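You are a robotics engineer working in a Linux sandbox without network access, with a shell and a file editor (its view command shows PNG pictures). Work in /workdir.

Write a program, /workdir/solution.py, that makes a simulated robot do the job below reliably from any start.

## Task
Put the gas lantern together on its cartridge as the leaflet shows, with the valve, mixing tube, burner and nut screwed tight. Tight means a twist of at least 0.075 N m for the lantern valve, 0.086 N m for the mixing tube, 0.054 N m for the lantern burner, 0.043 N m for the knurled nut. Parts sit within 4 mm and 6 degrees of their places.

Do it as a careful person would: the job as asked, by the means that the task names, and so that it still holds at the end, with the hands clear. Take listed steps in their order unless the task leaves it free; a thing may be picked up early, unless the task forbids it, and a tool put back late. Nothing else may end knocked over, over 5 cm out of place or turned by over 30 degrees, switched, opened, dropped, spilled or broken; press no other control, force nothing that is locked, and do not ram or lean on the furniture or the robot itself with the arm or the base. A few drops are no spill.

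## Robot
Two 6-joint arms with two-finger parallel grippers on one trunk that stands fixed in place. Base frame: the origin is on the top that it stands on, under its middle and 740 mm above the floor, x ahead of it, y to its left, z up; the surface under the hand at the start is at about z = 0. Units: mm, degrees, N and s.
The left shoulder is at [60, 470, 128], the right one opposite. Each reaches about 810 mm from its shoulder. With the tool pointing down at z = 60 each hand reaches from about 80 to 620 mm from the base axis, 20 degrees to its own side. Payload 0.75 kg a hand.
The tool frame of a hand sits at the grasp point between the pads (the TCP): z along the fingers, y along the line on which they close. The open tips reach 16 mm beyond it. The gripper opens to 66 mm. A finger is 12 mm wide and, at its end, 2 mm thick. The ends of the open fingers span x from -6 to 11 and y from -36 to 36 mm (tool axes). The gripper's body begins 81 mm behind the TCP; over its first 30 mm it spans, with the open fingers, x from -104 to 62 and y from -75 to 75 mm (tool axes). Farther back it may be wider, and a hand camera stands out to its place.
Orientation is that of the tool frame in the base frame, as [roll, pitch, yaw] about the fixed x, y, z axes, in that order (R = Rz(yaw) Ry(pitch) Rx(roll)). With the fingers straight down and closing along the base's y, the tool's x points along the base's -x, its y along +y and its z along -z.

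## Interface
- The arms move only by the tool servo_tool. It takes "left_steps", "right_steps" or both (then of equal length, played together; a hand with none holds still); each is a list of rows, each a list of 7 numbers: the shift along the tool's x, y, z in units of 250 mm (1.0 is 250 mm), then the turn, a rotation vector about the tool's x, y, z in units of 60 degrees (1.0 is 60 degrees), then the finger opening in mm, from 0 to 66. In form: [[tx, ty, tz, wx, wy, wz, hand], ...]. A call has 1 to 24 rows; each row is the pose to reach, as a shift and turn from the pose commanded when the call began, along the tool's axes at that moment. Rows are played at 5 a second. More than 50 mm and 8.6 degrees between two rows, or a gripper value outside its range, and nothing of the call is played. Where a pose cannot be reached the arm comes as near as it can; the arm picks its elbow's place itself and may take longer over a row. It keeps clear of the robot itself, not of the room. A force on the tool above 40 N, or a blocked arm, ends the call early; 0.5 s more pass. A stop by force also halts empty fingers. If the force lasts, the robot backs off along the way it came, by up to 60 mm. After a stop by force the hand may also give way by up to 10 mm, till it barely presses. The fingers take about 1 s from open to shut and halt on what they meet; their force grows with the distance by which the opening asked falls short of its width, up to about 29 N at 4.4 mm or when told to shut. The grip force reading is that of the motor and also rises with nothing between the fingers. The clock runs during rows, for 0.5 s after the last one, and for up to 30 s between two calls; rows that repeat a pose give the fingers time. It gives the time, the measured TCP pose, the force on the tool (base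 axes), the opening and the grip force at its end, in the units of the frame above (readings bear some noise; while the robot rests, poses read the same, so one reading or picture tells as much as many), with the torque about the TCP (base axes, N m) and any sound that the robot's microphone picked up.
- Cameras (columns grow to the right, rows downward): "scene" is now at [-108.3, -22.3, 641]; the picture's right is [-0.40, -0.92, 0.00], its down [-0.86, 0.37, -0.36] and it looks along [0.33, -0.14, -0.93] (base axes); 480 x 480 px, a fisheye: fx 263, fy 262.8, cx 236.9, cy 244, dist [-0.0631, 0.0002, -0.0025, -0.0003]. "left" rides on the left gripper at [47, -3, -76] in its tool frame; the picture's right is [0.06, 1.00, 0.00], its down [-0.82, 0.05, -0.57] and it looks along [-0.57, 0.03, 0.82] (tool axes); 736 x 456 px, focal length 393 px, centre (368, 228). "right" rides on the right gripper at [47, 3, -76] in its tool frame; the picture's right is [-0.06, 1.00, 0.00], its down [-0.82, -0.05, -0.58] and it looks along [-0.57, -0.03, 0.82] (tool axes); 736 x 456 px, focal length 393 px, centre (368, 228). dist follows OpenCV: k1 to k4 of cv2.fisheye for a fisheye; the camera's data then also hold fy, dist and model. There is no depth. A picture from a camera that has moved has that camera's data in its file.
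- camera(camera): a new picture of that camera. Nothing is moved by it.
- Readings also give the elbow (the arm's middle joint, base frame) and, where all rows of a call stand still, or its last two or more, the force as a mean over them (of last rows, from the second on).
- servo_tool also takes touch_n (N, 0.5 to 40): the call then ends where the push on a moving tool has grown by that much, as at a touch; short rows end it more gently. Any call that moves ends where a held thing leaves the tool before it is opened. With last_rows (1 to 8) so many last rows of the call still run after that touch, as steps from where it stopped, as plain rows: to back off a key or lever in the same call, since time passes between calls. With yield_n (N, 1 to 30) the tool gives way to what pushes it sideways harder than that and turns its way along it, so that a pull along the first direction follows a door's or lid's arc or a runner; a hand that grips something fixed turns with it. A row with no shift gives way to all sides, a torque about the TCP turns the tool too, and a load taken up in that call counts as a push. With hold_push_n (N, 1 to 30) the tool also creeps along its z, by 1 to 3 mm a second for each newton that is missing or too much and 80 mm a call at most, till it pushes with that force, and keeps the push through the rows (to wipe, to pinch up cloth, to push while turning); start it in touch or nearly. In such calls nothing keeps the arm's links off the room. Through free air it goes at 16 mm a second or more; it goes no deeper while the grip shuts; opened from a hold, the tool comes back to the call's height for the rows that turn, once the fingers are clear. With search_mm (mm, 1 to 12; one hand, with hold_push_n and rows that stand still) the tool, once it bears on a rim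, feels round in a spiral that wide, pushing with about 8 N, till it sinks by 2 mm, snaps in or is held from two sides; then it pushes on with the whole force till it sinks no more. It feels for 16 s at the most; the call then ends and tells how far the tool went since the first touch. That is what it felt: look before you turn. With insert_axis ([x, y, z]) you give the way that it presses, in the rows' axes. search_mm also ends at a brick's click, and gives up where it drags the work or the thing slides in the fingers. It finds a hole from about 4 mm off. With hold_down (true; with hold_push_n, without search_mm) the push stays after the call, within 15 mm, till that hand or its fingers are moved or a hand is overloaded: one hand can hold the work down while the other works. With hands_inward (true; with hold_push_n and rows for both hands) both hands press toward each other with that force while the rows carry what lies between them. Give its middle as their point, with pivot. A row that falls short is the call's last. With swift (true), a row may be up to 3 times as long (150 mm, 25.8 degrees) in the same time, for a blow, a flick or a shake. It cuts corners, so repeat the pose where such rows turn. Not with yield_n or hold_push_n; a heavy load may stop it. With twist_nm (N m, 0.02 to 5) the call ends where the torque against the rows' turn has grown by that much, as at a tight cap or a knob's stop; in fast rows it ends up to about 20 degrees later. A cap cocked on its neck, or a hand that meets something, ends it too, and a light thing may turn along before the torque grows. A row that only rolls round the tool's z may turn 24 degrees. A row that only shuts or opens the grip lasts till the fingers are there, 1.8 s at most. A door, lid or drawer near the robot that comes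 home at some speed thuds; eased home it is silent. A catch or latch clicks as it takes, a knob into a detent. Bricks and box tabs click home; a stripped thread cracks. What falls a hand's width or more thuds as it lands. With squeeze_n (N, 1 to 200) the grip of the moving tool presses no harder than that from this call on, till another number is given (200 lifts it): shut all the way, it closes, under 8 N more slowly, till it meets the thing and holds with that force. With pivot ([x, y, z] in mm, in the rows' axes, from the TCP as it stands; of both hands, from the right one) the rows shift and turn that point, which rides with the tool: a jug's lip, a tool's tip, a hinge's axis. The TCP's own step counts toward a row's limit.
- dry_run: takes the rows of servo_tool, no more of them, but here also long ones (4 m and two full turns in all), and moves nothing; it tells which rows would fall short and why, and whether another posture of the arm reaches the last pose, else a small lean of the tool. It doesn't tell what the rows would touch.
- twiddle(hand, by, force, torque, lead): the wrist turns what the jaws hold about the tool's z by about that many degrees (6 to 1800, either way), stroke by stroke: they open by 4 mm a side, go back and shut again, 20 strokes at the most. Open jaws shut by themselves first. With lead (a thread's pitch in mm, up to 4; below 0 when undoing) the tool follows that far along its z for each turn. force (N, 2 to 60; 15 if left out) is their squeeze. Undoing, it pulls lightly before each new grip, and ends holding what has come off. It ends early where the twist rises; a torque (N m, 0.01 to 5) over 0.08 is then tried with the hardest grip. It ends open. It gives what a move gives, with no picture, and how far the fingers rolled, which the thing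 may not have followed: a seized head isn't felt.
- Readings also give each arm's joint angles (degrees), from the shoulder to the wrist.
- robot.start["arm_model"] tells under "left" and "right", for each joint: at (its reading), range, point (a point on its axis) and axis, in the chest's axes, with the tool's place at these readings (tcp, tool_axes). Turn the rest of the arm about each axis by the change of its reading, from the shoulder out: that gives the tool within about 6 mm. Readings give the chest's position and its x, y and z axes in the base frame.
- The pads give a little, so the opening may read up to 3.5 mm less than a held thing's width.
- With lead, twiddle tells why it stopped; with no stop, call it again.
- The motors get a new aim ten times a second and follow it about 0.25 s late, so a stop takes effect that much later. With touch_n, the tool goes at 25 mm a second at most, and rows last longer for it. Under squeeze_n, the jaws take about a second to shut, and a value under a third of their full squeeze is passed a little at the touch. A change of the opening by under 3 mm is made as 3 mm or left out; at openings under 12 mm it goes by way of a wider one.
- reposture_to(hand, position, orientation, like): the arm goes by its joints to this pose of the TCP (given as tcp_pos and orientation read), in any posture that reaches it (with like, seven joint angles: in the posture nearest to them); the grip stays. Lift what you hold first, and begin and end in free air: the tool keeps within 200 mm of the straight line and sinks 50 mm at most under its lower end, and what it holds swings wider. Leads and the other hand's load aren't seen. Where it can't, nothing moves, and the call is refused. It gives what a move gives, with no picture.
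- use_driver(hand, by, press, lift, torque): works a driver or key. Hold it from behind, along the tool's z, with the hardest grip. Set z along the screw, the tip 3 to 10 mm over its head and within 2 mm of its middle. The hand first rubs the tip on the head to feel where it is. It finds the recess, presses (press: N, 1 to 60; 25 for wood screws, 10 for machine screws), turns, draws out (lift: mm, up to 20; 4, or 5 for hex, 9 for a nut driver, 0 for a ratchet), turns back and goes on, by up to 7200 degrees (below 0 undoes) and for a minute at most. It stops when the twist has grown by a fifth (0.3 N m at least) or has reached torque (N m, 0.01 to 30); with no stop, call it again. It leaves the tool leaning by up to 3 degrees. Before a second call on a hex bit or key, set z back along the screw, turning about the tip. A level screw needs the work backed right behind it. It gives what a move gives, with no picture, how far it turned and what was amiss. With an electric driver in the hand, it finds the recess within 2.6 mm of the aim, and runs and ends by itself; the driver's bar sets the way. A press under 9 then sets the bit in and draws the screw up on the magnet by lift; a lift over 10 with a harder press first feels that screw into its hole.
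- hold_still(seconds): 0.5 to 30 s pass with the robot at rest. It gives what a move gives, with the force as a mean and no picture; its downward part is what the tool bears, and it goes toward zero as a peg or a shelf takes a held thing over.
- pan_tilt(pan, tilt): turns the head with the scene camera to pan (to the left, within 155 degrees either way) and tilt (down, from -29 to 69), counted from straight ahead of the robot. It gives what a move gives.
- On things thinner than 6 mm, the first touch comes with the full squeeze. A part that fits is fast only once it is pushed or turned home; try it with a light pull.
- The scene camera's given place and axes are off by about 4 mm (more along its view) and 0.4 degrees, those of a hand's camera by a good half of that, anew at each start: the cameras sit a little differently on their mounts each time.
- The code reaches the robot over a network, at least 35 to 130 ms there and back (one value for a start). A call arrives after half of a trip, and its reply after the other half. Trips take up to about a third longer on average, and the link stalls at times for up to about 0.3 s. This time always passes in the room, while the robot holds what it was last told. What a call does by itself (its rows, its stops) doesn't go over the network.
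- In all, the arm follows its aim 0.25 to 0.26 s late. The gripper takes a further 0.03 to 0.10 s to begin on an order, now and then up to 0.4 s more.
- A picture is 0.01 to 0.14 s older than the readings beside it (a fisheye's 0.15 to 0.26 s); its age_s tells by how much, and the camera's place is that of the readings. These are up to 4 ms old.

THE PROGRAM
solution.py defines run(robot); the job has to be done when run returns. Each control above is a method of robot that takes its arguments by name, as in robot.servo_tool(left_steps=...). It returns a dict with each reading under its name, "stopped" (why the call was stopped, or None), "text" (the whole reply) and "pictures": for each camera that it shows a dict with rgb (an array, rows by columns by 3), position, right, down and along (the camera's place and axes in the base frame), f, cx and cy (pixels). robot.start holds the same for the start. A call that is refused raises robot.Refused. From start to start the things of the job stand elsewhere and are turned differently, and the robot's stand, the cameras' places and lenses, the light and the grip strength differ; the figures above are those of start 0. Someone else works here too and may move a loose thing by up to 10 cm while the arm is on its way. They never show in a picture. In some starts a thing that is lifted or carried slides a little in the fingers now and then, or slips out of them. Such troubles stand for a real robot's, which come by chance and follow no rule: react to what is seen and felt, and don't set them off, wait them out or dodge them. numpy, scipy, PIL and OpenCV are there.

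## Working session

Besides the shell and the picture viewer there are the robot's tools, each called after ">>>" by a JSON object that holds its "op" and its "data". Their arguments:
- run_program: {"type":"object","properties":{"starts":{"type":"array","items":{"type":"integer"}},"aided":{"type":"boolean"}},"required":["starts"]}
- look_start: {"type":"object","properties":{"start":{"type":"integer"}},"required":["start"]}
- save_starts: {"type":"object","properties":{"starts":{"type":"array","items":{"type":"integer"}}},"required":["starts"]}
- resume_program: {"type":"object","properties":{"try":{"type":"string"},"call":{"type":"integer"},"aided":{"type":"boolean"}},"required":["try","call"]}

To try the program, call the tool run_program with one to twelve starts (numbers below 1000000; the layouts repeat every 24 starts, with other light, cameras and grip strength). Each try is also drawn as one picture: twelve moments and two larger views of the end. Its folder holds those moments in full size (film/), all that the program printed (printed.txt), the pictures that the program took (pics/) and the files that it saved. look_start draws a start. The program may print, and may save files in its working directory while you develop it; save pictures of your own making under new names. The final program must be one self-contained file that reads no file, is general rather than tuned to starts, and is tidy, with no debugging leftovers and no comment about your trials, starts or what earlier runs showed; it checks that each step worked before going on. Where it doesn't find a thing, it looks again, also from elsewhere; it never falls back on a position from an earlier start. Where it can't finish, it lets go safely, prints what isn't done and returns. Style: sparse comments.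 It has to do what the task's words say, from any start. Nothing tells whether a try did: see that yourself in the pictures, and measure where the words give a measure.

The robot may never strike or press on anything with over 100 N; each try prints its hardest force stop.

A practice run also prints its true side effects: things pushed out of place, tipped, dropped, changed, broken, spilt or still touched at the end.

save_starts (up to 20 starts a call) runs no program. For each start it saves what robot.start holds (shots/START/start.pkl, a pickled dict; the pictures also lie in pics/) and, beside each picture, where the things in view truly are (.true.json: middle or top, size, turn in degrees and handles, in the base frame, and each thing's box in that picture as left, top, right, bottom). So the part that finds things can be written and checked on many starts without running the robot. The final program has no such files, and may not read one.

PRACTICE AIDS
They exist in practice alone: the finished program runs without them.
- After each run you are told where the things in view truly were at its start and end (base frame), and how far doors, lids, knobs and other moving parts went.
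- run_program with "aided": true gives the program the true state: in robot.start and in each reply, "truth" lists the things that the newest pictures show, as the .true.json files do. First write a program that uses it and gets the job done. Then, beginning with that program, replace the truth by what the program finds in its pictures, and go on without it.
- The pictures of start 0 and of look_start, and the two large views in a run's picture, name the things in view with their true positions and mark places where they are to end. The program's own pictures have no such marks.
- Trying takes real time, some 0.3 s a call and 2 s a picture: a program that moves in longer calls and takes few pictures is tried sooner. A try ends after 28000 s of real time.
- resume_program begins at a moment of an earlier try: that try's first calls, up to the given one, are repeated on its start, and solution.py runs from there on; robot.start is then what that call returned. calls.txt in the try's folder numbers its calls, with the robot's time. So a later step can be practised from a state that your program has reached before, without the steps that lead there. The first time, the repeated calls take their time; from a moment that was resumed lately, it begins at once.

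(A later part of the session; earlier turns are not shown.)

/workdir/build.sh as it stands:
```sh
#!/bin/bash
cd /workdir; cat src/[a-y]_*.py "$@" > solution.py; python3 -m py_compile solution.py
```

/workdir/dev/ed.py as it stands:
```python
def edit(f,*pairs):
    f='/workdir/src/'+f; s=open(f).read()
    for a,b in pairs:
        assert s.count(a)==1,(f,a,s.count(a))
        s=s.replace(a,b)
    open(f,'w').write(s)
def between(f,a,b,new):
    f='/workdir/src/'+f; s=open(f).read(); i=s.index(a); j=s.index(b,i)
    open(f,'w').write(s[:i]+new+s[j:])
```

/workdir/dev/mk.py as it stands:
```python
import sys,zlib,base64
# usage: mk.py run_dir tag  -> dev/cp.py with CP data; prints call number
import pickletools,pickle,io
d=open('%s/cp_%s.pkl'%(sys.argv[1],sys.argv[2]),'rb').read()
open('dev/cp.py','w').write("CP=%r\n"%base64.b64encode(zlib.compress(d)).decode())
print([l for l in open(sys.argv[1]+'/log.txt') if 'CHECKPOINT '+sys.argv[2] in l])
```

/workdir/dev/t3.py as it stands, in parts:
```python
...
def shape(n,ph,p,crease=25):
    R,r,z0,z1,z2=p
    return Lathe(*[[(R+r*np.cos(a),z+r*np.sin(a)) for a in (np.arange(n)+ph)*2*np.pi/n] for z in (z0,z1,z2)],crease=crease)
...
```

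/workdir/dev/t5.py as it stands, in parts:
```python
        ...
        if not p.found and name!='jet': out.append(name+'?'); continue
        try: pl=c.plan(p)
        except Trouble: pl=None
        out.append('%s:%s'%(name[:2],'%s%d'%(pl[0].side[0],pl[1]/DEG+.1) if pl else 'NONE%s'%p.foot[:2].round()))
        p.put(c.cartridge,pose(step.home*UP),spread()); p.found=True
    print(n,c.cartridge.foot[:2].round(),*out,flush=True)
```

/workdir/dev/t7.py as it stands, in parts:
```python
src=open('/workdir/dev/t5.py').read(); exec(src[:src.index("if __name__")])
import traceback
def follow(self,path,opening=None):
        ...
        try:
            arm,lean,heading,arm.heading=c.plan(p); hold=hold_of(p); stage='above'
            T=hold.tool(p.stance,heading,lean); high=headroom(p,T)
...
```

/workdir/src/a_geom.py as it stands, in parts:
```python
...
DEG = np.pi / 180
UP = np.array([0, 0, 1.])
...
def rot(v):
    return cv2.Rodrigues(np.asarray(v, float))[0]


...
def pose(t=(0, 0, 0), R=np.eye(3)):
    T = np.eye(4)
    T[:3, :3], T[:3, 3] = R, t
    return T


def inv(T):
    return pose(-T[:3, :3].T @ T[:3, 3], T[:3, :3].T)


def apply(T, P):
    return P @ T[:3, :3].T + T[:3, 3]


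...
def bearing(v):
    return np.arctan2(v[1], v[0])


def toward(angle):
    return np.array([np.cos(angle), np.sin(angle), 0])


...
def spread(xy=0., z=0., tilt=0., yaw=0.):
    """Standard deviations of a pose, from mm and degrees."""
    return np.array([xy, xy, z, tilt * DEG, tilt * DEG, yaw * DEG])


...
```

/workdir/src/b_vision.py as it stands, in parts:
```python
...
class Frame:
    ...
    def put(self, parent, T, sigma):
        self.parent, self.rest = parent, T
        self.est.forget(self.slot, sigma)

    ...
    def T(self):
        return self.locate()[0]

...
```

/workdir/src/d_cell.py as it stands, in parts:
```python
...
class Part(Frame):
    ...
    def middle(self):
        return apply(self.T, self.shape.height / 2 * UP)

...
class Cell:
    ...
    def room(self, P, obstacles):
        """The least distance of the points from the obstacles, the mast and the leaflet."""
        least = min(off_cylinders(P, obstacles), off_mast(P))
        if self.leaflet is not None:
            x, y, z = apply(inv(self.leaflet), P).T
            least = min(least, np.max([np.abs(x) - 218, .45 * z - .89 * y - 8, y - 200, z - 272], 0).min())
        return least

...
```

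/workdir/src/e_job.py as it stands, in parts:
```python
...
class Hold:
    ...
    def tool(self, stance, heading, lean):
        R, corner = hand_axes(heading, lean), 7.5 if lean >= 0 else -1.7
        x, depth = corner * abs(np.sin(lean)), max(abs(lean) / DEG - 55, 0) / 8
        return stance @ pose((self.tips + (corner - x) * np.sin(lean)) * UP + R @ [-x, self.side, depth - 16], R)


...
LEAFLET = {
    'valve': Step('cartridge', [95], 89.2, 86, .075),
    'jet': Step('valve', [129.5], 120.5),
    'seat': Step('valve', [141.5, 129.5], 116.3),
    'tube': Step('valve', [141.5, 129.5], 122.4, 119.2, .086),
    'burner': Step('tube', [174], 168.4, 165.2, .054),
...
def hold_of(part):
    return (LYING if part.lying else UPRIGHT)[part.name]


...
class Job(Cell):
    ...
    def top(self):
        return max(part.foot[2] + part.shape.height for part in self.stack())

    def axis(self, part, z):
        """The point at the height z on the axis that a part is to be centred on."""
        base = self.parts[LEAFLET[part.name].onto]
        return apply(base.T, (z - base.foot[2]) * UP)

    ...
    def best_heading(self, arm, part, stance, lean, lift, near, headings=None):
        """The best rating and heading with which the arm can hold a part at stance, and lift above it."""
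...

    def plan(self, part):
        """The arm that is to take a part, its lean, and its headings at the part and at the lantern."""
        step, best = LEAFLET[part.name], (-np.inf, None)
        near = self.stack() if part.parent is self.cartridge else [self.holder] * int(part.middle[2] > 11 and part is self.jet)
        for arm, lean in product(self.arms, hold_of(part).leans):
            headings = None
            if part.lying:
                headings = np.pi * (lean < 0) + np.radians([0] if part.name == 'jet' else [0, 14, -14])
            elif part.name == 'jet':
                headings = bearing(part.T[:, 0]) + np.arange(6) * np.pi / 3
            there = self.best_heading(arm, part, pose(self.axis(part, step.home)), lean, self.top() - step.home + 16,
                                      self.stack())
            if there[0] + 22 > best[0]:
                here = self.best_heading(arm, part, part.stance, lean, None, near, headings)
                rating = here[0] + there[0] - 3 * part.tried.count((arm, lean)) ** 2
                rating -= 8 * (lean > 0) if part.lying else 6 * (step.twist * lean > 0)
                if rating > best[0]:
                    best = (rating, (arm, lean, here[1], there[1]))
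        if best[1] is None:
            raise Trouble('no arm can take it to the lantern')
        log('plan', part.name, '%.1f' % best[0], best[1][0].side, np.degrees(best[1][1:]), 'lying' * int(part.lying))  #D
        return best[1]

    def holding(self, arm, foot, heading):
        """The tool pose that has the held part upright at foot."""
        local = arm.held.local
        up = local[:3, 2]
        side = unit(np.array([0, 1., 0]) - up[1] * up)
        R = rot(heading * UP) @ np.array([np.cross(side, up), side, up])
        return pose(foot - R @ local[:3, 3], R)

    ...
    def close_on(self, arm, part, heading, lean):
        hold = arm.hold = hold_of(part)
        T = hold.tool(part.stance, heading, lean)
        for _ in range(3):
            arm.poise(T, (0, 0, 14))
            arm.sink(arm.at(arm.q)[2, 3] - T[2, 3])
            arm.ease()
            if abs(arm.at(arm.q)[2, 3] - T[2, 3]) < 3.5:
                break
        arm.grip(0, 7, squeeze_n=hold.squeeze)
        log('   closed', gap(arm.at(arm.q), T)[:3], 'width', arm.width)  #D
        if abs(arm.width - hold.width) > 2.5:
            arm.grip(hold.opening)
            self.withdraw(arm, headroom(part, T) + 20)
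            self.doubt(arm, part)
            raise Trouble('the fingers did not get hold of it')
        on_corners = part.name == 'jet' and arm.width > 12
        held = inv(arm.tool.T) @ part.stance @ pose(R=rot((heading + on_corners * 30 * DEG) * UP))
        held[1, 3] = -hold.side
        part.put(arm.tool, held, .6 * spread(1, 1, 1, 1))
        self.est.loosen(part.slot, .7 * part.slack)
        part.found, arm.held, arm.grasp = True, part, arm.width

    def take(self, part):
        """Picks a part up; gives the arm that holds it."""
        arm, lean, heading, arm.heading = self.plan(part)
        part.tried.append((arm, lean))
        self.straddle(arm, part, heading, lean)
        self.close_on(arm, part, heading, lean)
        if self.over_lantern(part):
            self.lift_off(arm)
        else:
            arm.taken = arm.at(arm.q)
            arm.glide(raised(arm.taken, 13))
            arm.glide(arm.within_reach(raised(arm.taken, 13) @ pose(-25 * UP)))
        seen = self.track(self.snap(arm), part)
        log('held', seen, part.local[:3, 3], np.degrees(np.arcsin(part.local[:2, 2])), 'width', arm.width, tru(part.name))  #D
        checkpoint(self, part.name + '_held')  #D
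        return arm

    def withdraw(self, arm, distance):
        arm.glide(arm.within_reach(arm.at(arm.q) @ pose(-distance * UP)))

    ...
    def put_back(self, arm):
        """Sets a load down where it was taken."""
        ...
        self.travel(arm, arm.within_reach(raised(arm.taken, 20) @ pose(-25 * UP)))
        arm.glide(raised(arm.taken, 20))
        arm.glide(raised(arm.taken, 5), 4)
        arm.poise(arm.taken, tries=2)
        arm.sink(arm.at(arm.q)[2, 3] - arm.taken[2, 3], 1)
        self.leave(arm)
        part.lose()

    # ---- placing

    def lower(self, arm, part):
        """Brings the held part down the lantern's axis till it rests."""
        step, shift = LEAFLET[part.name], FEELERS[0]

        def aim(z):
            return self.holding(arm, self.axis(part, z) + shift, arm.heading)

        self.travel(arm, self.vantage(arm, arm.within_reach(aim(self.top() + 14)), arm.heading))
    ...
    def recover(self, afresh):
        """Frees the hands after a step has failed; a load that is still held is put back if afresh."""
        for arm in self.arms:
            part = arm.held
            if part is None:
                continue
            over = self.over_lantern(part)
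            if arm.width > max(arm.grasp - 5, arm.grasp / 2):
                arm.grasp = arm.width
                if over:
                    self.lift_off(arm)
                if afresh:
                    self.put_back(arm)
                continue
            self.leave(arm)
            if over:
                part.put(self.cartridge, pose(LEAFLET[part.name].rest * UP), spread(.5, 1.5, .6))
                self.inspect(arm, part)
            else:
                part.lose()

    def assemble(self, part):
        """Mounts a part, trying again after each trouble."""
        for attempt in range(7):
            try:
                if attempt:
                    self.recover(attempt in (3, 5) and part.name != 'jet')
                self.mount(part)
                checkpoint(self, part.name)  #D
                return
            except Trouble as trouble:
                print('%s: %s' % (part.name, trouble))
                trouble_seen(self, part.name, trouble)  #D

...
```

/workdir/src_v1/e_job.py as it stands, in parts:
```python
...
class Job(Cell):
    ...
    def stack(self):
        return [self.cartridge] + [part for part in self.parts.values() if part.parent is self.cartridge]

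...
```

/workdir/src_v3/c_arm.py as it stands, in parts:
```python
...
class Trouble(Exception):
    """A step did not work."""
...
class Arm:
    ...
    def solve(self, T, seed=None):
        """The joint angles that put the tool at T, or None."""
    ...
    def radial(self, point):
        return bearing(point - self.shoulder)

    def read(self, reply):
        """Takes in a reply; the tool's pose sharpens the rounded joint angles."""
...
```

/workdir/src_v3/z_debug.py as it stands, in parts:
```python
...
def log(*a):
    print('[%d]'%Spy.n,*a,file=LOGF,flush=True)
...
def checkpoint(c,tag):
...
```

>>> {"op": "run_program", "data": {"starts": [21,10,8,9], "aided": true}}

```text
start 21: the program ran to its end; ended at 1972 s after 924 calls; force stops 0; side effects: none; picture: runs/029_start21/film.png
truly, at the start (base frame, mm): globe seat middle [80.0, 293.0, 8.0], turned -64.0 degrees; mesh mantle middle [295.0, 290.0, 15.0], turned -59.0 degrees; wire guard middle [263.0, -171.0, 36.0], turned -87.0 degrees; glass globe middle [281.0, -306.0, 50.0], turned -86.0 degrees; heat shield middle [175.0, -139.0, 7.0], turned -90.0 degrees; lantern hood middle [55.0, -270.0, 13.0], turned -95.0 degrees; lantern valve middle [55.0, 177.0, 22.0], turned -71.0 degrees; mixing tube middle [281.0, 71.0, 28.0], turned -99.0 degrees; lantern burner middle [383.0, 183.0, 47.0], turned -107.0 degrees; knurled nut middle [149.0, -241.0, 10.0], turned -85.0 degrees; lantern leaflet middle [447.0, -197.0, 133.0], turned -84.0 degrees; gas cartridge middle [178.0, 0.0, 48.0], turned -90.0 degrees; jet holder middle [128.0, 188.0, 6.0], turned -99.0 degrees
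truly, at the end (base frame, mm): globe seat middle [175.0, 0.0, 124.0], turned -79.0 degrees; mesh mantle middle [174.0, 0.0, 199.0], turned 129.0 degrees; wire guard middle [174.0, 0.0, 155.0], turned -82.0 degrees; glass globe middle [174.0, 1.0, 169.0], turned -50.0 degrees; lantern hood middle [173.0, 0.0, 237.0], turned -112.0 degrees; mixing tube middle [174.0, 0.0, 147.0], turned 103.0 degrees; lantern burner middle [174.0, 0.0, 212.0], turned -89.0 degrees; knurled nut middle [174.0, 0.0, 259.0], turned -97.0 degrees; lantern leaflet middle [447.0, -197.0, 133.0], turned -84.0 degrees; jet holder middle [128.0, 189.0, 6.0], turned -99.0 degrees
valve: out of reach
valve: stopped in row 5 (left hand): the held thing left the tool; the commanded pose is now the measured one
mantle: out of reach
mantle: it is not where it was
The lantern is put together.

start 10: the program ran to its end; ended at 1076 s after 537 calls; force stops 0; side effects: none; picture: runs/029_start10/film.png
truly, at the start (base frame, mm): globe seat middle [290.0, -355.0, 8.0], turned 128.0 degrees; mesh mantle middle [191.0, -416.0, 15.0], turned 66.0 degrees; wire guard middle [63.0, 116.0, 36.0], turned 81.0 degrees; glass globe middle [-5.0, 229.0, 50.0], turned 97.0 degrees; heat shield middle [217.0, 22.0, 7.0], turned 86.0 degrees; lantern hood middle [225.0, 190.0, 13.0], turned 122.0 degrees; lantern valve middle [232.0, -250.0, 22.0], turned 66.0 degrees; mixing tube middle [21.0, -286.0, 28.0], turned 104.0 degrees; lantern burner middle [-33.0, -268.0, 47.0], turned 114.0 degrees; knurled nut middle [322.0, -10.0, 10.0], turned 52.0 degrees; gas cartridge middle [121.0, -100.0, 48.0], turned 90.0 degrees; jet holder middle [27.0, -228.0, 6.0], turned 78.0 degrees
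truly, at the end (base frame, mm): gas jet middle [128.0, -99.0, 131.0], turned 41.0 degrees; globe seat middle [128.0, -100.0, 124.0], turned 154.0 degrees; mesh mantle middle [183.0, -440.0, 14.0], turned -15.0 degrees; wire guard middle [63.0, 116.0, 36.0], turned 81.0 degrees; glass globe middle [-5.0, 229.0, 50.0], turned 97.0 degrees; heat shield middle [217.0, 22.0, 7.0], turned 86.0 degrees; lantern hood middle [225.0, 190.0, 13.0], turned 122.0 degrees; mixing tube middle [128.0, -99.0, 147.0], turned 50.0 degrees; lantern burner middle [128.0, -99.0, 212.0], turned 141.0 degrees; knurled nut middle [322.0, -10.0, 10.0], turned 52.0 degrees; jet holder middle [27.0, -231.0, 6.0], turned 78.0 degrees; gas cartridge middle [120.0, -99.0, 48.0], turned 89.0 degrees
jet: it was not found
seat: stopped in row 5 (right hand): the held thing left the tool; the commanded pose is now the measured one
tube: it is not where it was
mantle: no arm can take it to the lantern
mantle: no arm can take it to the lantern
mantle: no arm can take it to the lantern
mantle: no arm can take it to the lantern
mantle: no arm can take it to the lantern
mantle: no arm can take it to the lantern
mantle: no arm can take it to the lantern
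Not done: mantle, guard, globe, shield, hood, nut

start 8: the program ran to its end; ended at 1628 s after 755 calls; force stops 0; side effects: none; picture: runs/029_start8/film.png
truly, at the start (base frame, mm): globe seat middle [38.0, 202.0, 8.0], turned -107.0 degrees; mesh mantle middle [64.0, 327.0, 15.0], turned -78.0 degrees; wire guard middle [265.0, -151.0, 36.0], turned -96.0 degrees; glass globe middle [266.0, -261.0, 50.0], turned -98.0 degrees; heat shield middle [150.0, -124.0, 7.0], turned -68.0 degrees; lantern hood middle [137.0, -272.0, 13.0], turned -54.0 degrees; lantern valve middle [9.0, 113.0, 22.0], turned -92.0 degrees; mixing tube middle [256.0, 216.0, 28.0], turned -123.0 degrees; lantern burner middle [284.0, 329.0, 47.0], turned -109.0 degrees; knurled nut middle [26.0, -160.0, 10.0], turned -88.0 degrees; gas cartridge middle [178.0, 50.0, 48.0], turned -90.0 degrees; jet holder middle [165.0, 219.0, 6.0], turned -116.0 degrees; lantern leaflet middle [454.0, -241.0, 133.0], turned -100.0 degrees
truly, at the end (base frame, mm): globe seat middle [171.0, 47.0, 124.0], turned -94.0 degrees; wire guard middle [171.0, 46.0, 155.0], turned -92.0 degrees; glass globe middle [172.0, 48.0, 169.0], turned -24.0 degrees; lantern hood middle [171.0, 46.0, 237.0], turned -49.0 degrees; knurled nut middle [170.0, 47.0, 259.0], turned -112.0 degrees; lantern leaflet middle [454.0, -241.0, 133.0], turned -100.0 degrees; jet holder middle [165.0, 220.0, 6.0], turned -115.0 degrees
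globe: it was not found
The lantern is put together.

start 9: the program ran to its end; ended at 1616 s after 783 calls; force stops 0; side effects: none; picture: runs/029_start9/film.png
truly, at the start (base frame, mm): globe seat middle [12.0, 289.0, 8.0], turned -102.0 degrees; mesh mantle middle [175.0, 280.0, 15.0], turned -113.0 degrees; wire guard middle [287.0, -207.0, 36.0], turned -75.0 degrees; glass globe middle [209.0, -350.0, 50.0], turned -111.0 degrees; heat shield middle [132.0, -132.0, 7.0], turned -63.0 degrees; lantern hood middle [66.0, -299.0, 13.0], turned -118.0 degrees; lantern valve middle [17.0, 85.0, 22.0], turned -62.0 degrees; mixing tube middle [249.0, 139.0, 28.0], turned -107.0 degrees; lantern burner middle [301.0, 293.0, 47.0], turned -76.0 degrees; knurled nut middle [24.0, -129.0, 10.0], turned -78.0 degrees; lantern leaflet middle [457.0, -283.0, 133.0], turned -89.0 degrees; jet holder middle [195.0, 213.0, 6.0], turned -113.0 degrees; gas cartridge middle [178.0, 0.0, 48.0], turned -90.0 degrees
truly, at the end (base frame, mm): globe seat middle [168.0, 0.0, 124.0], turned -89.0 degrees; wire guard middle [170.0, -1.0, 155.0], turned -90.0 degrees; glass globe middle [169.0, 0.0, 169.0], turned -13.0 degrees; lantern hood middle [169.0, 0.0, 237.0], turned -7.0 degrees; knurled nut middle [169.0, 0.0, 259.0], turned -114.0 degrees; lantern leaflet middle [457.0, -283.0, 133.0], turned -89.0 degrees; jet holder middle [193.0, 213.0, 6.0], turned -113.0 degrees
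jet: no arm can take it to the lantern
hood: out of reach
hood: stopped in row 5 (right hand): the held thing left the tool; the commanded pose is now the measured one
The lantern is put together.
```

```bash
cd /workdir; for r in 21 10 8 9; do echo == $r; grep -E "TOPPLED|TROUBLE|plan .*lying|STATE .|truth|no room" runs/029_start$r/log.txt | sed 's/  */ /g; s/\.0\([],]\)/\1/g; s/stopped in row.*measured one/SLIP/; s/T(\[1[0-9]*, -*[0-9]*\] z\[0, 95\].*//' | cut -c1-135 | awk '!(/no arm/ && n++>0)' | head -34; done
```

```text
== 21
[54] TROUBLE valve out of reach < assemble m topple withdraw glide follow send w [39.9, 65.9]
[55] truth T([47, 187] z[-6, 35] y-169.0 t90 @55) 
[60] STATE valve LYING [ 55.77 189.35]
[60] plan valve 15.0 left [-58. 166. -1.68] lying
[74] TROUBLE valve SLIP < assemble m topple take glide follow send w [0, 65.9]
[75] truth T([34, 214] z[-6, 35] y-167.0 t90 @75) 
[83] STATE valve LYING [ 42.16 216.33]
[83] plan valve 5.3 left [-58. 166. -1.67] lying
[98] no room to topple valve
[104] TOPPLED valve T([-13, 263] z[-6, 35] y83.0 t90 @104)
[108] STATE valve LYING [-12.39 271.82]
[108] plan valve 9.7 left [-58. 194. -1.67] lying
[280] no room to topple tube
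[285] TOPPLED tube T([293, 29] z[-5, 33] y-163.0 t90 @285)
[296] STATE tube LYING [294.35 30.66]
[296] plan tube -0.9 right [-58. 194. -13.26] lying
[423] TOPPLED burner T([361, 198] z[-11, 28] y-131.0 t97 @423)
[426] STATE burner LYING [360.46 201.44]
[426] plan burner 9.4 left [-70. 166. -1.09] lying
[539] TROUBLE mantle out of reach < assemble m topple travel go follow send w [27.3, 27.5]
[540] truth T([292, 290] z[15, 62] y-71.0 t55 @540) 
[544] TROUBLE mantle it is not where it was < assemble m topple take straddle w [42.4, 27.5]
[545] truth T([266, 324] z[0, 30] y97.0 t180 @545) 
[572] TOPPLED mantle T([262, 336] z[-2, 30] y68.0 t90 @572)
[575] STATE mantle LYING [259.96 337.72]
[575] plan mantle 13.7 left [-58. 166. 13.83] lying
[766] no room to topple nut
[771] TOPPLED nut T([147, -249] z[0, 20] y-86.0 t0 @771)
== 10
[141] TOPPLED jet T([27, -229] z[4, 25] y77.0 t0 @141)
[158] STATE jet MISSING T([27, -229] z[4, 25] y77.0 t0 @158)
[158] TROUBLE jet it was not found < assemble m mount w [66, 66]
[159] truth T([27, -229] z[4, 25] y77.0 t0 @159) 
[223] TROUBLE seat SLIP < assemble m topple take glide follow send w [66, 0]
[224] truth T([282, -345] z[0, 15] y125.0 t0 @224) 
[231] STATE tube WRONG [ 23.59 -286.71] T([-18, -341] z[0, 55] y103.0 t0 @231)
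[251] TOPPLED seat T([277, -344] z[0, 15] y120.0 t0 @251)
[254] STATE tube WRONG [ 23.59 -286.72] T([-18, -341] z[0, 55] y103.0 t0 @254)
[291] TROUBLE tube it is not where it was < assemble m topple take straddle w [66, 42.4]
[292] truth T([-18, -341] z[0, 55] y103.0 t0 @292) 
[316] TOPPLED tube T([-15, -341] z[0, 55] y105.0 t0 @316)
[419] TOPPLED burner T([-32, -268] z[0, 94] y115.0 t0 @419)
[525] TOPPLED mantle T([183, -440] z[-2, 30] y-15.0 t90 @525)
[528] STATE mantle LYING [ 187.85 -438.03]
[528] TROUBLE mantle no arm can take it to the lantern < assemble m mount take plan w [66, 65.9]
[529] truth T([183, -440] z[-2, 30] y-15.0 t90 @529) 
[530] truth T([183, -440] z[-2, 30] y-15.0 t90 @530) 
[531] truth T([183, -440] z[-2, 30] y-15.0 t90 @531) 
[532] truth T([183, -440] z[-2, 30] y-15.0 t90 @532) 
[533] truth T([183, -440] z[-2, 30] y-15.0 t90 @533) 
[534] truth T([183, -440] z[-2, 30] y-15.0 t90 @534) 
[535] truth T([183, -440] z[-2, 30] y-15.0 t90 @535) 
== 8
[284] TOPPLED burner T([263, 332] z[-11, 28] y-119.0 t97 @284)
[287] STATE burner LYING [262.98 336.89]
[287] plan burner 9.7 left [-70. 166. -0.44] lying
[427] no room to topple guard
[432] TOPPLED guard T([257, -128] z[0, 72] y-95.0 t0 @432)
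[488] TOPPLED globe T([225, -245] z[-3, 63] y136.0 t90 @488)
[505] STATE globe MISSING T([225, -245] z[-3, 63] y136.0 t90 @505)
[505] TROUBLE globe it was not found < assemble m mount w [15.6, 66]
[506] truth T([225, -245] z[-3, 63] y136.0 t90 @506) 
[510] STATE globe LYING [ 222.23 -243.16]
[510] plan globe 11.1 right [-70. 166. -41.72] lying
== 9
[50] no room to topple valve
[55] TOPPLED valve T([19, 98] z[0, 44] y-60.0 t0 @55)
[163] TOPPLED jet T([142, 180] z[-3, 15] y-175.0 t90 @163)
[168] STATE holder MISSING T([193, 213] z[0, 12] y-113.0 t0 @168) jet LYING [140.05 179.03]
[168] TROUBLE jet no arm can take it to the lantern < assemble m mount take plan w [66, 66]
[169] truth T([142, 180] z[-3, 15] y-175.0 t90 @169) 
[179] STATE jet LYING [140.05 179.1 ]
[179] plan jet -8.4 left [-70. 180. -1.89] lying
[562] TROUBLE hood out of reach < assemble m mount take straddle glide follow send w [15.6, 51.6]
[563] truth T([66, -299] z[0, 25] y-118.0 t0 @563) 
[577] TROUBLE hood SLIP < assemble m mount take glide follow send w [15.6, 0]
[578] truth T([61, -306] z[0, 25] y-117.0 t0 @578) 
```

```bash
cd /workdir && grep -h -A40 "plan mantle.*lying" runs/028_start8/log.txt runs/029_start21/log.txt | grep -E "held True|vantage True" | sed 's/  */ /g' | cut -c1-190; grep -h "inspect.*z\[18[0-9]" runs/028_start8/log.txt runs/029_start21/log.txt | sed 's/  */ /g' | cut -c1-120; grep -E "fit mantle" runs/029_start21/log.txt | sed -n '/^\[57[0-9]\]/p' | sed 's/  */ /g'; sed -n '/plan globe/,/plan shield/p' runs/027_start10/log.txt | grep -E "globe|gate|rests|vantage T|held" | sed 's/  */ /g' | cut -c1-170 | head -32
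```

```text
[472] held True [-9.78 -0.01 20.38] [58.04 -0.12] width 27.6 T([11.0, 282.0] z[29.0, 65.0] y-152.0 t90 @472)
[475] vantage True True foot [-38.28 -9. 272.56] lag1 -0.4 q6 79.2 Mz -0.11 w 27.6 in [-9.69 -0.03 20.47] [57.72 -0.09] T([131.0, 40.0] z[273.0, 303.0] y-132.0 t0 @475)
[590] held True [-11.53 0.08 21. ] [59.08 -0.34] width 27.7 T([248.0, 337.0] z[30.0, 64.0] y68.0 t90 @590)
[593] vantage True True foot [-39.08 -7.43 275.1 ] lag1 0.0 q6 91.2 Mz -0.1 w 27.7 in [-11.49 0.09 21.15] [58.76 -0.37] T([135.0, -10.0] z[275.0, 305.0] y131.0 t1 @593)
[490] inspect [-0.08 -0.55 0.28] [-0.23 -0.12] T([169.0, 49.0] z[184.0, 214.0] y-132.0 t0 @490) T([178.0, 49.0] z[0.0, 9
[609] inspect [-0.58 0.14 1.75] [-0.52 -0.05] T([174.0, -2.0] z[184.0, 214.0] y131.0 t0 @609) T([183.0, -3.0] z[0.0, 95.
[575] fit mantle score 0.55 n 115 share 1.00 d 227 (3.3s)
[575] fit mantle score 0.54 n 117 share 1.00 d 227 (0.1s)
[577] fit mantle score 0.60 n 166 share 0.99 d 163 (0.1s)
[577] fit mantle score 0.60 n 162 share 0.99 d 163 (0.0s)
[579] fit mantle score 0.56 n 222 share 1.00 d 124 (0.1s)
[579] fit mantle score 0.56 n 222 share 1.00 d 124 (0.0s)
[436] plan globe 31.6 right [ 45. 110.47 79.04] 
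[440] fit globe score 0.53 n 263 share 0.55 d 210 (0.1s)
[440] -> globe True surprise 1.2 moved [-0.43 -0.03 -0.03] [-0.02 -0. 0.02]
[442] fit globe score 0.54 n 352 share 0.56 d 169 (0.1s)
[442] -> globe True surprise 3.7 moved [-0.35 -0.09 0.01] [ 0.01 -0. 0.01]
[453] fit globe score 0.60 n 350 share 0.52 d 146 (0.1s)
[453] -> globe True surprise 0.4 moved [0.21 0.31 0.15] [-0.07 -0.09 0. ]
[453] held True [59.23 -0.31 70.06] [-45.02 -0.07] width 58.6 T([0.0, 213.0] z[31.0, 131.0] y97.0 t0 @453)
[453] CHECKPOINT globe_held
[456] fit globe score 0.60 n 353 share 0.52 d 145 (0.2s)
[456] -> globe True surprise 3.0 moved [-0.15 -0.16 -0.09] [ 0.01 0.01 -0. ]
[456] vantage True True foot [ -30.73 -158.56 273.68] lag1 1.0 q6 -1.7 Mz 0.01 w 58.6 in [59.42 -0.19 70. ] [-45.01 -0.07] T([98.0, -260.0] z[274.0, 374.0] y66.0 t0 @456)
[460] fit globe score 0.62 n 355 share 0.52 d 145 (0.2s)
[460] -> globe True surprise 0.8 moved [-0.04 -0.04 0.04] [ 0.01 -0. -0. ]
[465] gate foot [ 1.01 1.78 184.44] lag1 0.6 q6 -0.5 Mz -0.03 w 58.6
[469] gate foot [ -0.25 0.29 118.86] lag1 0.5 q6 -1.0 Mz -0.02 w 58.6
[471] rests foot [ -0.25 0.87 118.83] lag1 0.5 q6 -1.0 Mz 0.0 w 58.6
[475] fit globe score 0.59 n 313 share 0.79 d 188 (0.1s)
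[475] -> globe True surprise 1.4 moved [-0.77 1.02 -0.03] [ 0.31 0.03 -0. ]
[475] CHECKPOINT globe
```

```bash
cd /workdir && python3 - <<'E'
exec(open('dev/ed.py').read())
between('e_job.py',"    def plan(self, part):","    def holding(","""    def plan(self, part, onward=True):
        \"\"\"The arm that is to take a part, its lean, and its headings at the part and onward at the lantern; or None.\"\"\"
        step, best = LEAFLET[part.name], (-np.inf, None)
        on_holder = part is self.jet and part.middle[2] > 11
        near = self.stack() if part.parent is self.cartridge else [self.holder] if on_holder else []
        for arm, lean in product(self.arms, hold_of(part).leans if onward else np.radians([90, -90, 115, -115, 65, -65])):
            headings, there = None, (0, None)
            if part.lying:
                headings = np.pi * (lean < 0) + np.radians([0] if part is self.jet else [0, 14, -14])
            elif part is self.jet:
                headings = bearing(part.T[:, 0]) + np.arange(6) * np.pi / 3
            if onward:
                there = self.best_heading(arm, part, pose(self.axis(part, step.home)), lean,
                                          self.top() - step.home + 16, self.stack())
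            if there[0] + 22 > best[0]:
                here = self.best_heading(arm, part, part.stance, lean, None, near, headings)
                rating = here[0] + there[0] - 3 * part.tried.count((arm, lean)) ** 2
                rating -= 8 * (lean > 0) if part.lying else 6 * (step.twist * lean > 0)
                if rating > best[0]:
                    best = (rating, (arm, lean, here[1], there[1]))
        if best[1]: log('plan', part.name, '%.1f' % best[0], best[1][0].side, np.degrees(best[1][1:3 + onward]), 'lying' * int(part.lying))  #D
        return best[1]

""")
edit('e_job.py',
("""        arm, lean, heading, arm.heading = self.plan(part)
""","""        plan = self.plan(part) or part.lying and self.plan(part, onward=False)
        if not plan:
            raise Trouble('no arm can take it to the lantern')
        arm, lean, heading, arm.heading = plan
"""),
("""        checkpoint(self, part.name + '_held')  #D
""","""        checkpoint(self, part.name + '_held')  #D
        if arm.heading is None:
            self.lay_out(arm)
            raise Trouble('it had fallen awkwardly and was laid down elsewhere')
"""),
("""    # ---- placing
""","""    def lay_out(self, arm):
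        \"\"\"Lays a load down in the open, its top toward the arm.\"\"\"
        obstacles, was = self.obstacles(), arm.taken @ arm.held.local
        spots = [arm.shoulder * [1, 1, 0] + reach * toward(a * DEG) for reach in (360, 320, 400) for a in range(-90, 91, 10)]
        spot = max((spot for spot in spots if 50 < spot[0] < 380 and abs(spot[1]) < 380), key=lambda spot: self.room(
            np.array([spot + 10 * UP, spot + 50 * UP - 90 * toward(arm.radial(spot))]), obstacles))
        turn = arm.radial(spot) + 210 * DEG - bearing(was[:, 2])
        arm.taken = pose(spot, rot(turn * UP)) @ pose(apply(was, arm.held.shape.height / 2 * UP) * [-1, -1, 0]) @ arm.taken
        self.put_back(arm)

    # ---- placing
"""),
("""        for attempt in range(7):
""","""        for attempt in range(10):
"""),
("self.recover(attempt in (3, 5) and part.name != 'jet')","self.recover(attempt % 3 == 0 and part is not self.jet)"),
("""        on_corners = part.name == 'jet' and""","""        on_corners = part is self.jet and"""),
("""                if afresh:
""","""                if afresh or arm.heading is None:
"""),
("""        x, depth = corner * abs(np.sin(lean)), max(abs(lean) / DEG - 55, 0) / 8
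""","""        x, depth = corner * abs(np.sin(lean)), np.clip(abs(lean) / DEG - 55, 0, 24) / 8
"""),
)
s=open('dev/t7.py').read()
s=s.replace("""            arm,lean,heading,arm.heading=c.plan(p); hold""","""            pl=c.plan(p)
            if pl and ONLY: continue
            if not pl:
                stage='anyhow'; pl=c.plan(p,False); assert pl
                arm,lean,heading,_=pl; hold=hold_of(p); T=hold.tool(p.stance,heading,lean); post_T=p.T
                held=inv(T)@p.T; p.put(arm.tool,held,spread()); arm.held=p; arm.taken=T; c.put_back=lambda arm:None; stage='layout'
                c.lay_out(arm); assert arm.solve(arm.taken) is not None; arm.held=None; p.put(None,arm.taken@held,spread()); stage='replan'
                pl=c.plan(p); assert pl; out.append('%s:LAID%d'%(name[:3],round(lean/DEG)))
            arm,lean,heading,arm.heading=pl; hold""").replace("import traceback","ONLY=1")
open('dev/t7.py','w').write(s)
E
time (seq 0 23 | OMP_NUM_THREADS=1 OPENBLAS_NUM_THREADS=1 xargs -P 2 -n 1 python3 dev/t7.py > /tmp/t7.txt 2>&1); grep -A3 Traceback /tmp/t7.txt | head; tr ' ' '\n' < /tmp/t7.txt | grep : | sed 's/:[lr]/:/' | sort | uniq -c | awk '{printf "%s×%s ",$2,$1}'
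```

```text
bur:FAIL-anyhow×1 gua:-58×5 gua:FAIL-replan×1 gua:LAID-115×1 gua:LAID-90×3 gua:LAID115×1 jet:-58×1 jet:-70×4 jet:FAIL-anyhow×1 jet:LAID-115×1 jet:LAID-90×4 nut:-58×4 nut:FAIL-layout×1 nut:LAID-115×1 nut:LAID-90×3 tub:-58×2 tub:-70×2 tub:LAID-115×2 tub:LAID-90×1 tub:LAID115×1 val:-58×3 val:-70×5 val:FAIL-replan×1 val:LAID-115×6 val:LAID-90×2 
real	2m22.563s
user	4m31.107s
sys	0m0.881s
```

```bash
cd /workdir && python3 dev/mk.py runs/029_start10 toppled_mantle && ./build.sh src/z_debug.py dev/cp.py dev/x6.py; grep -c dry_run runs/029_start10/calls.txt; sed -n '523,527p' runs/029_start10/calls.txt | cut -c1-100
```

```text
['[525] CHECKPOINT toppled_mantle\n']
0
523 1058.1 s servo_tool
524 1060.3 s servo_tool
525 1060.3 s camera
526 1060.4 s camera
527 1064.8 s servo_tool
```

>>> {"op": "resume_program", "data": {"try": "029_start10", "call": 525, "aided": true}}

```text
start 10: the program ran to its end; ended at 1138 s after 48 calls; force stops 0; side effects: none; picture: runs/030_start10/film.png
truly, at the start (base frame, mm): globe seat middle [290.0, -355.0, 8.0], turned 128.0 degrees; mesh mantle middle [191.0, -416.0, 15.0], turned 66.0 degrees; wire guard middle [63.0, 116.0, 36.0], turned 81.0 degrees; glass globe middle [-5.0, 229.0, 50.0], turned 97.0 degrees; heat shield middle [217.0, 22.0, 7.0], turned 86.0 degrees; lantern hood middle [225.0, 190.0, 13.0], turned 122.0 degrees; lantern valve middle [232.0, -250.0, 22.0], turned 66.0 degrees; mixing tube middle [21.0, -286.0, 28.0], turned 104.0 degrees; lantern burner middle [-33.0, -268.0, 47.0], turned 114.0 degrees; knurled nut middle [322.0, -10.0, 10.0], turned 52.0 degrees; gas cartridge middle [121.0, -100.0, 48.0], turned 90.0 degrees; jet holder middle [27.0, -228.0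, 6.0], turned 78.0 degrees
truly, at the end (base frame, mm): globe seat middle [128.0, -100.0, 124.0], turned 154.0 degrees; mesh mantle middle [183.0, -440.0, 14.0], turned -15.0 degrees; wire guard middle [63.0, 116.0, 36.0], turned 81.0 degrees; glass globe middle [-5.0, 229.0, 50.0], turned 97.0 degrees; heat shield middle [217.0, 22.0, 7.0], turned 86.0 degrees; lantern hood middle [225.0, 190.0, 13.0], turned 122.0 degrees; mixing tube middle [128.0, -99.0, 147.0], turned 50.0 degrees; lantern burner middle [128.0, -99.0, 212.0], turned 141.0 degrees; knurled nut middle [322.0, -10.0, 10.0], turned 52.0 degrees; jet holder middle [27.0, -231.0, 6.0], turned 78.0 degrees; gas cartridge middle [120.0, -99.0, 48.0], turned 89.0 degrees
mantle: out of reach
mantle: out of reach
mantle: out of reach
mantle: out of reach
mantle: out of reach
mantle: out of reach
mantle: out of reach
mantle: out of reach
mantle: out of reach
mantle: out of reach
Not done: mantle, guard, globe, shield, hood, nut
```

```bash
cd /workdir; ls; wc -l src/*; cat build.sh; cat lg.sh
```

```text
__pycache__
build.sh
dev
lg.sh
mont.py
pics
runs
shots
solution.py
src
src_v1
src_v2
src_v3
start0
  244 src/a_geom.py
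  280 src/b_vision.py
  234 src/c_arm.py
  425 src/d_cell.py
  510 src/e_job.py
   90 src/z_debug.py
 1783 total
#!/bin/bash
cd /workdir; cat src/[a-y]_*.py "$@" > solution.py; python3 -m py_compile solution.py
#!/bin/bash
# lg.sh run_start [from-pattern] [exclude] [width]
d=/workdir/runs/${1/_/_start}
sed -n "/${2:-.}/,\$p" $d/log.txt | sed 's/  */ /g; s/\[ /[/g; s/\.0,/,/g; s/\.0\]/]/g; s/; the commanded pose.*//' | grep -v -E -- "${3:-fit|->|poise|travel| off |CHECK|STATE$|now at}" | cut -c1-${4:-190}
```

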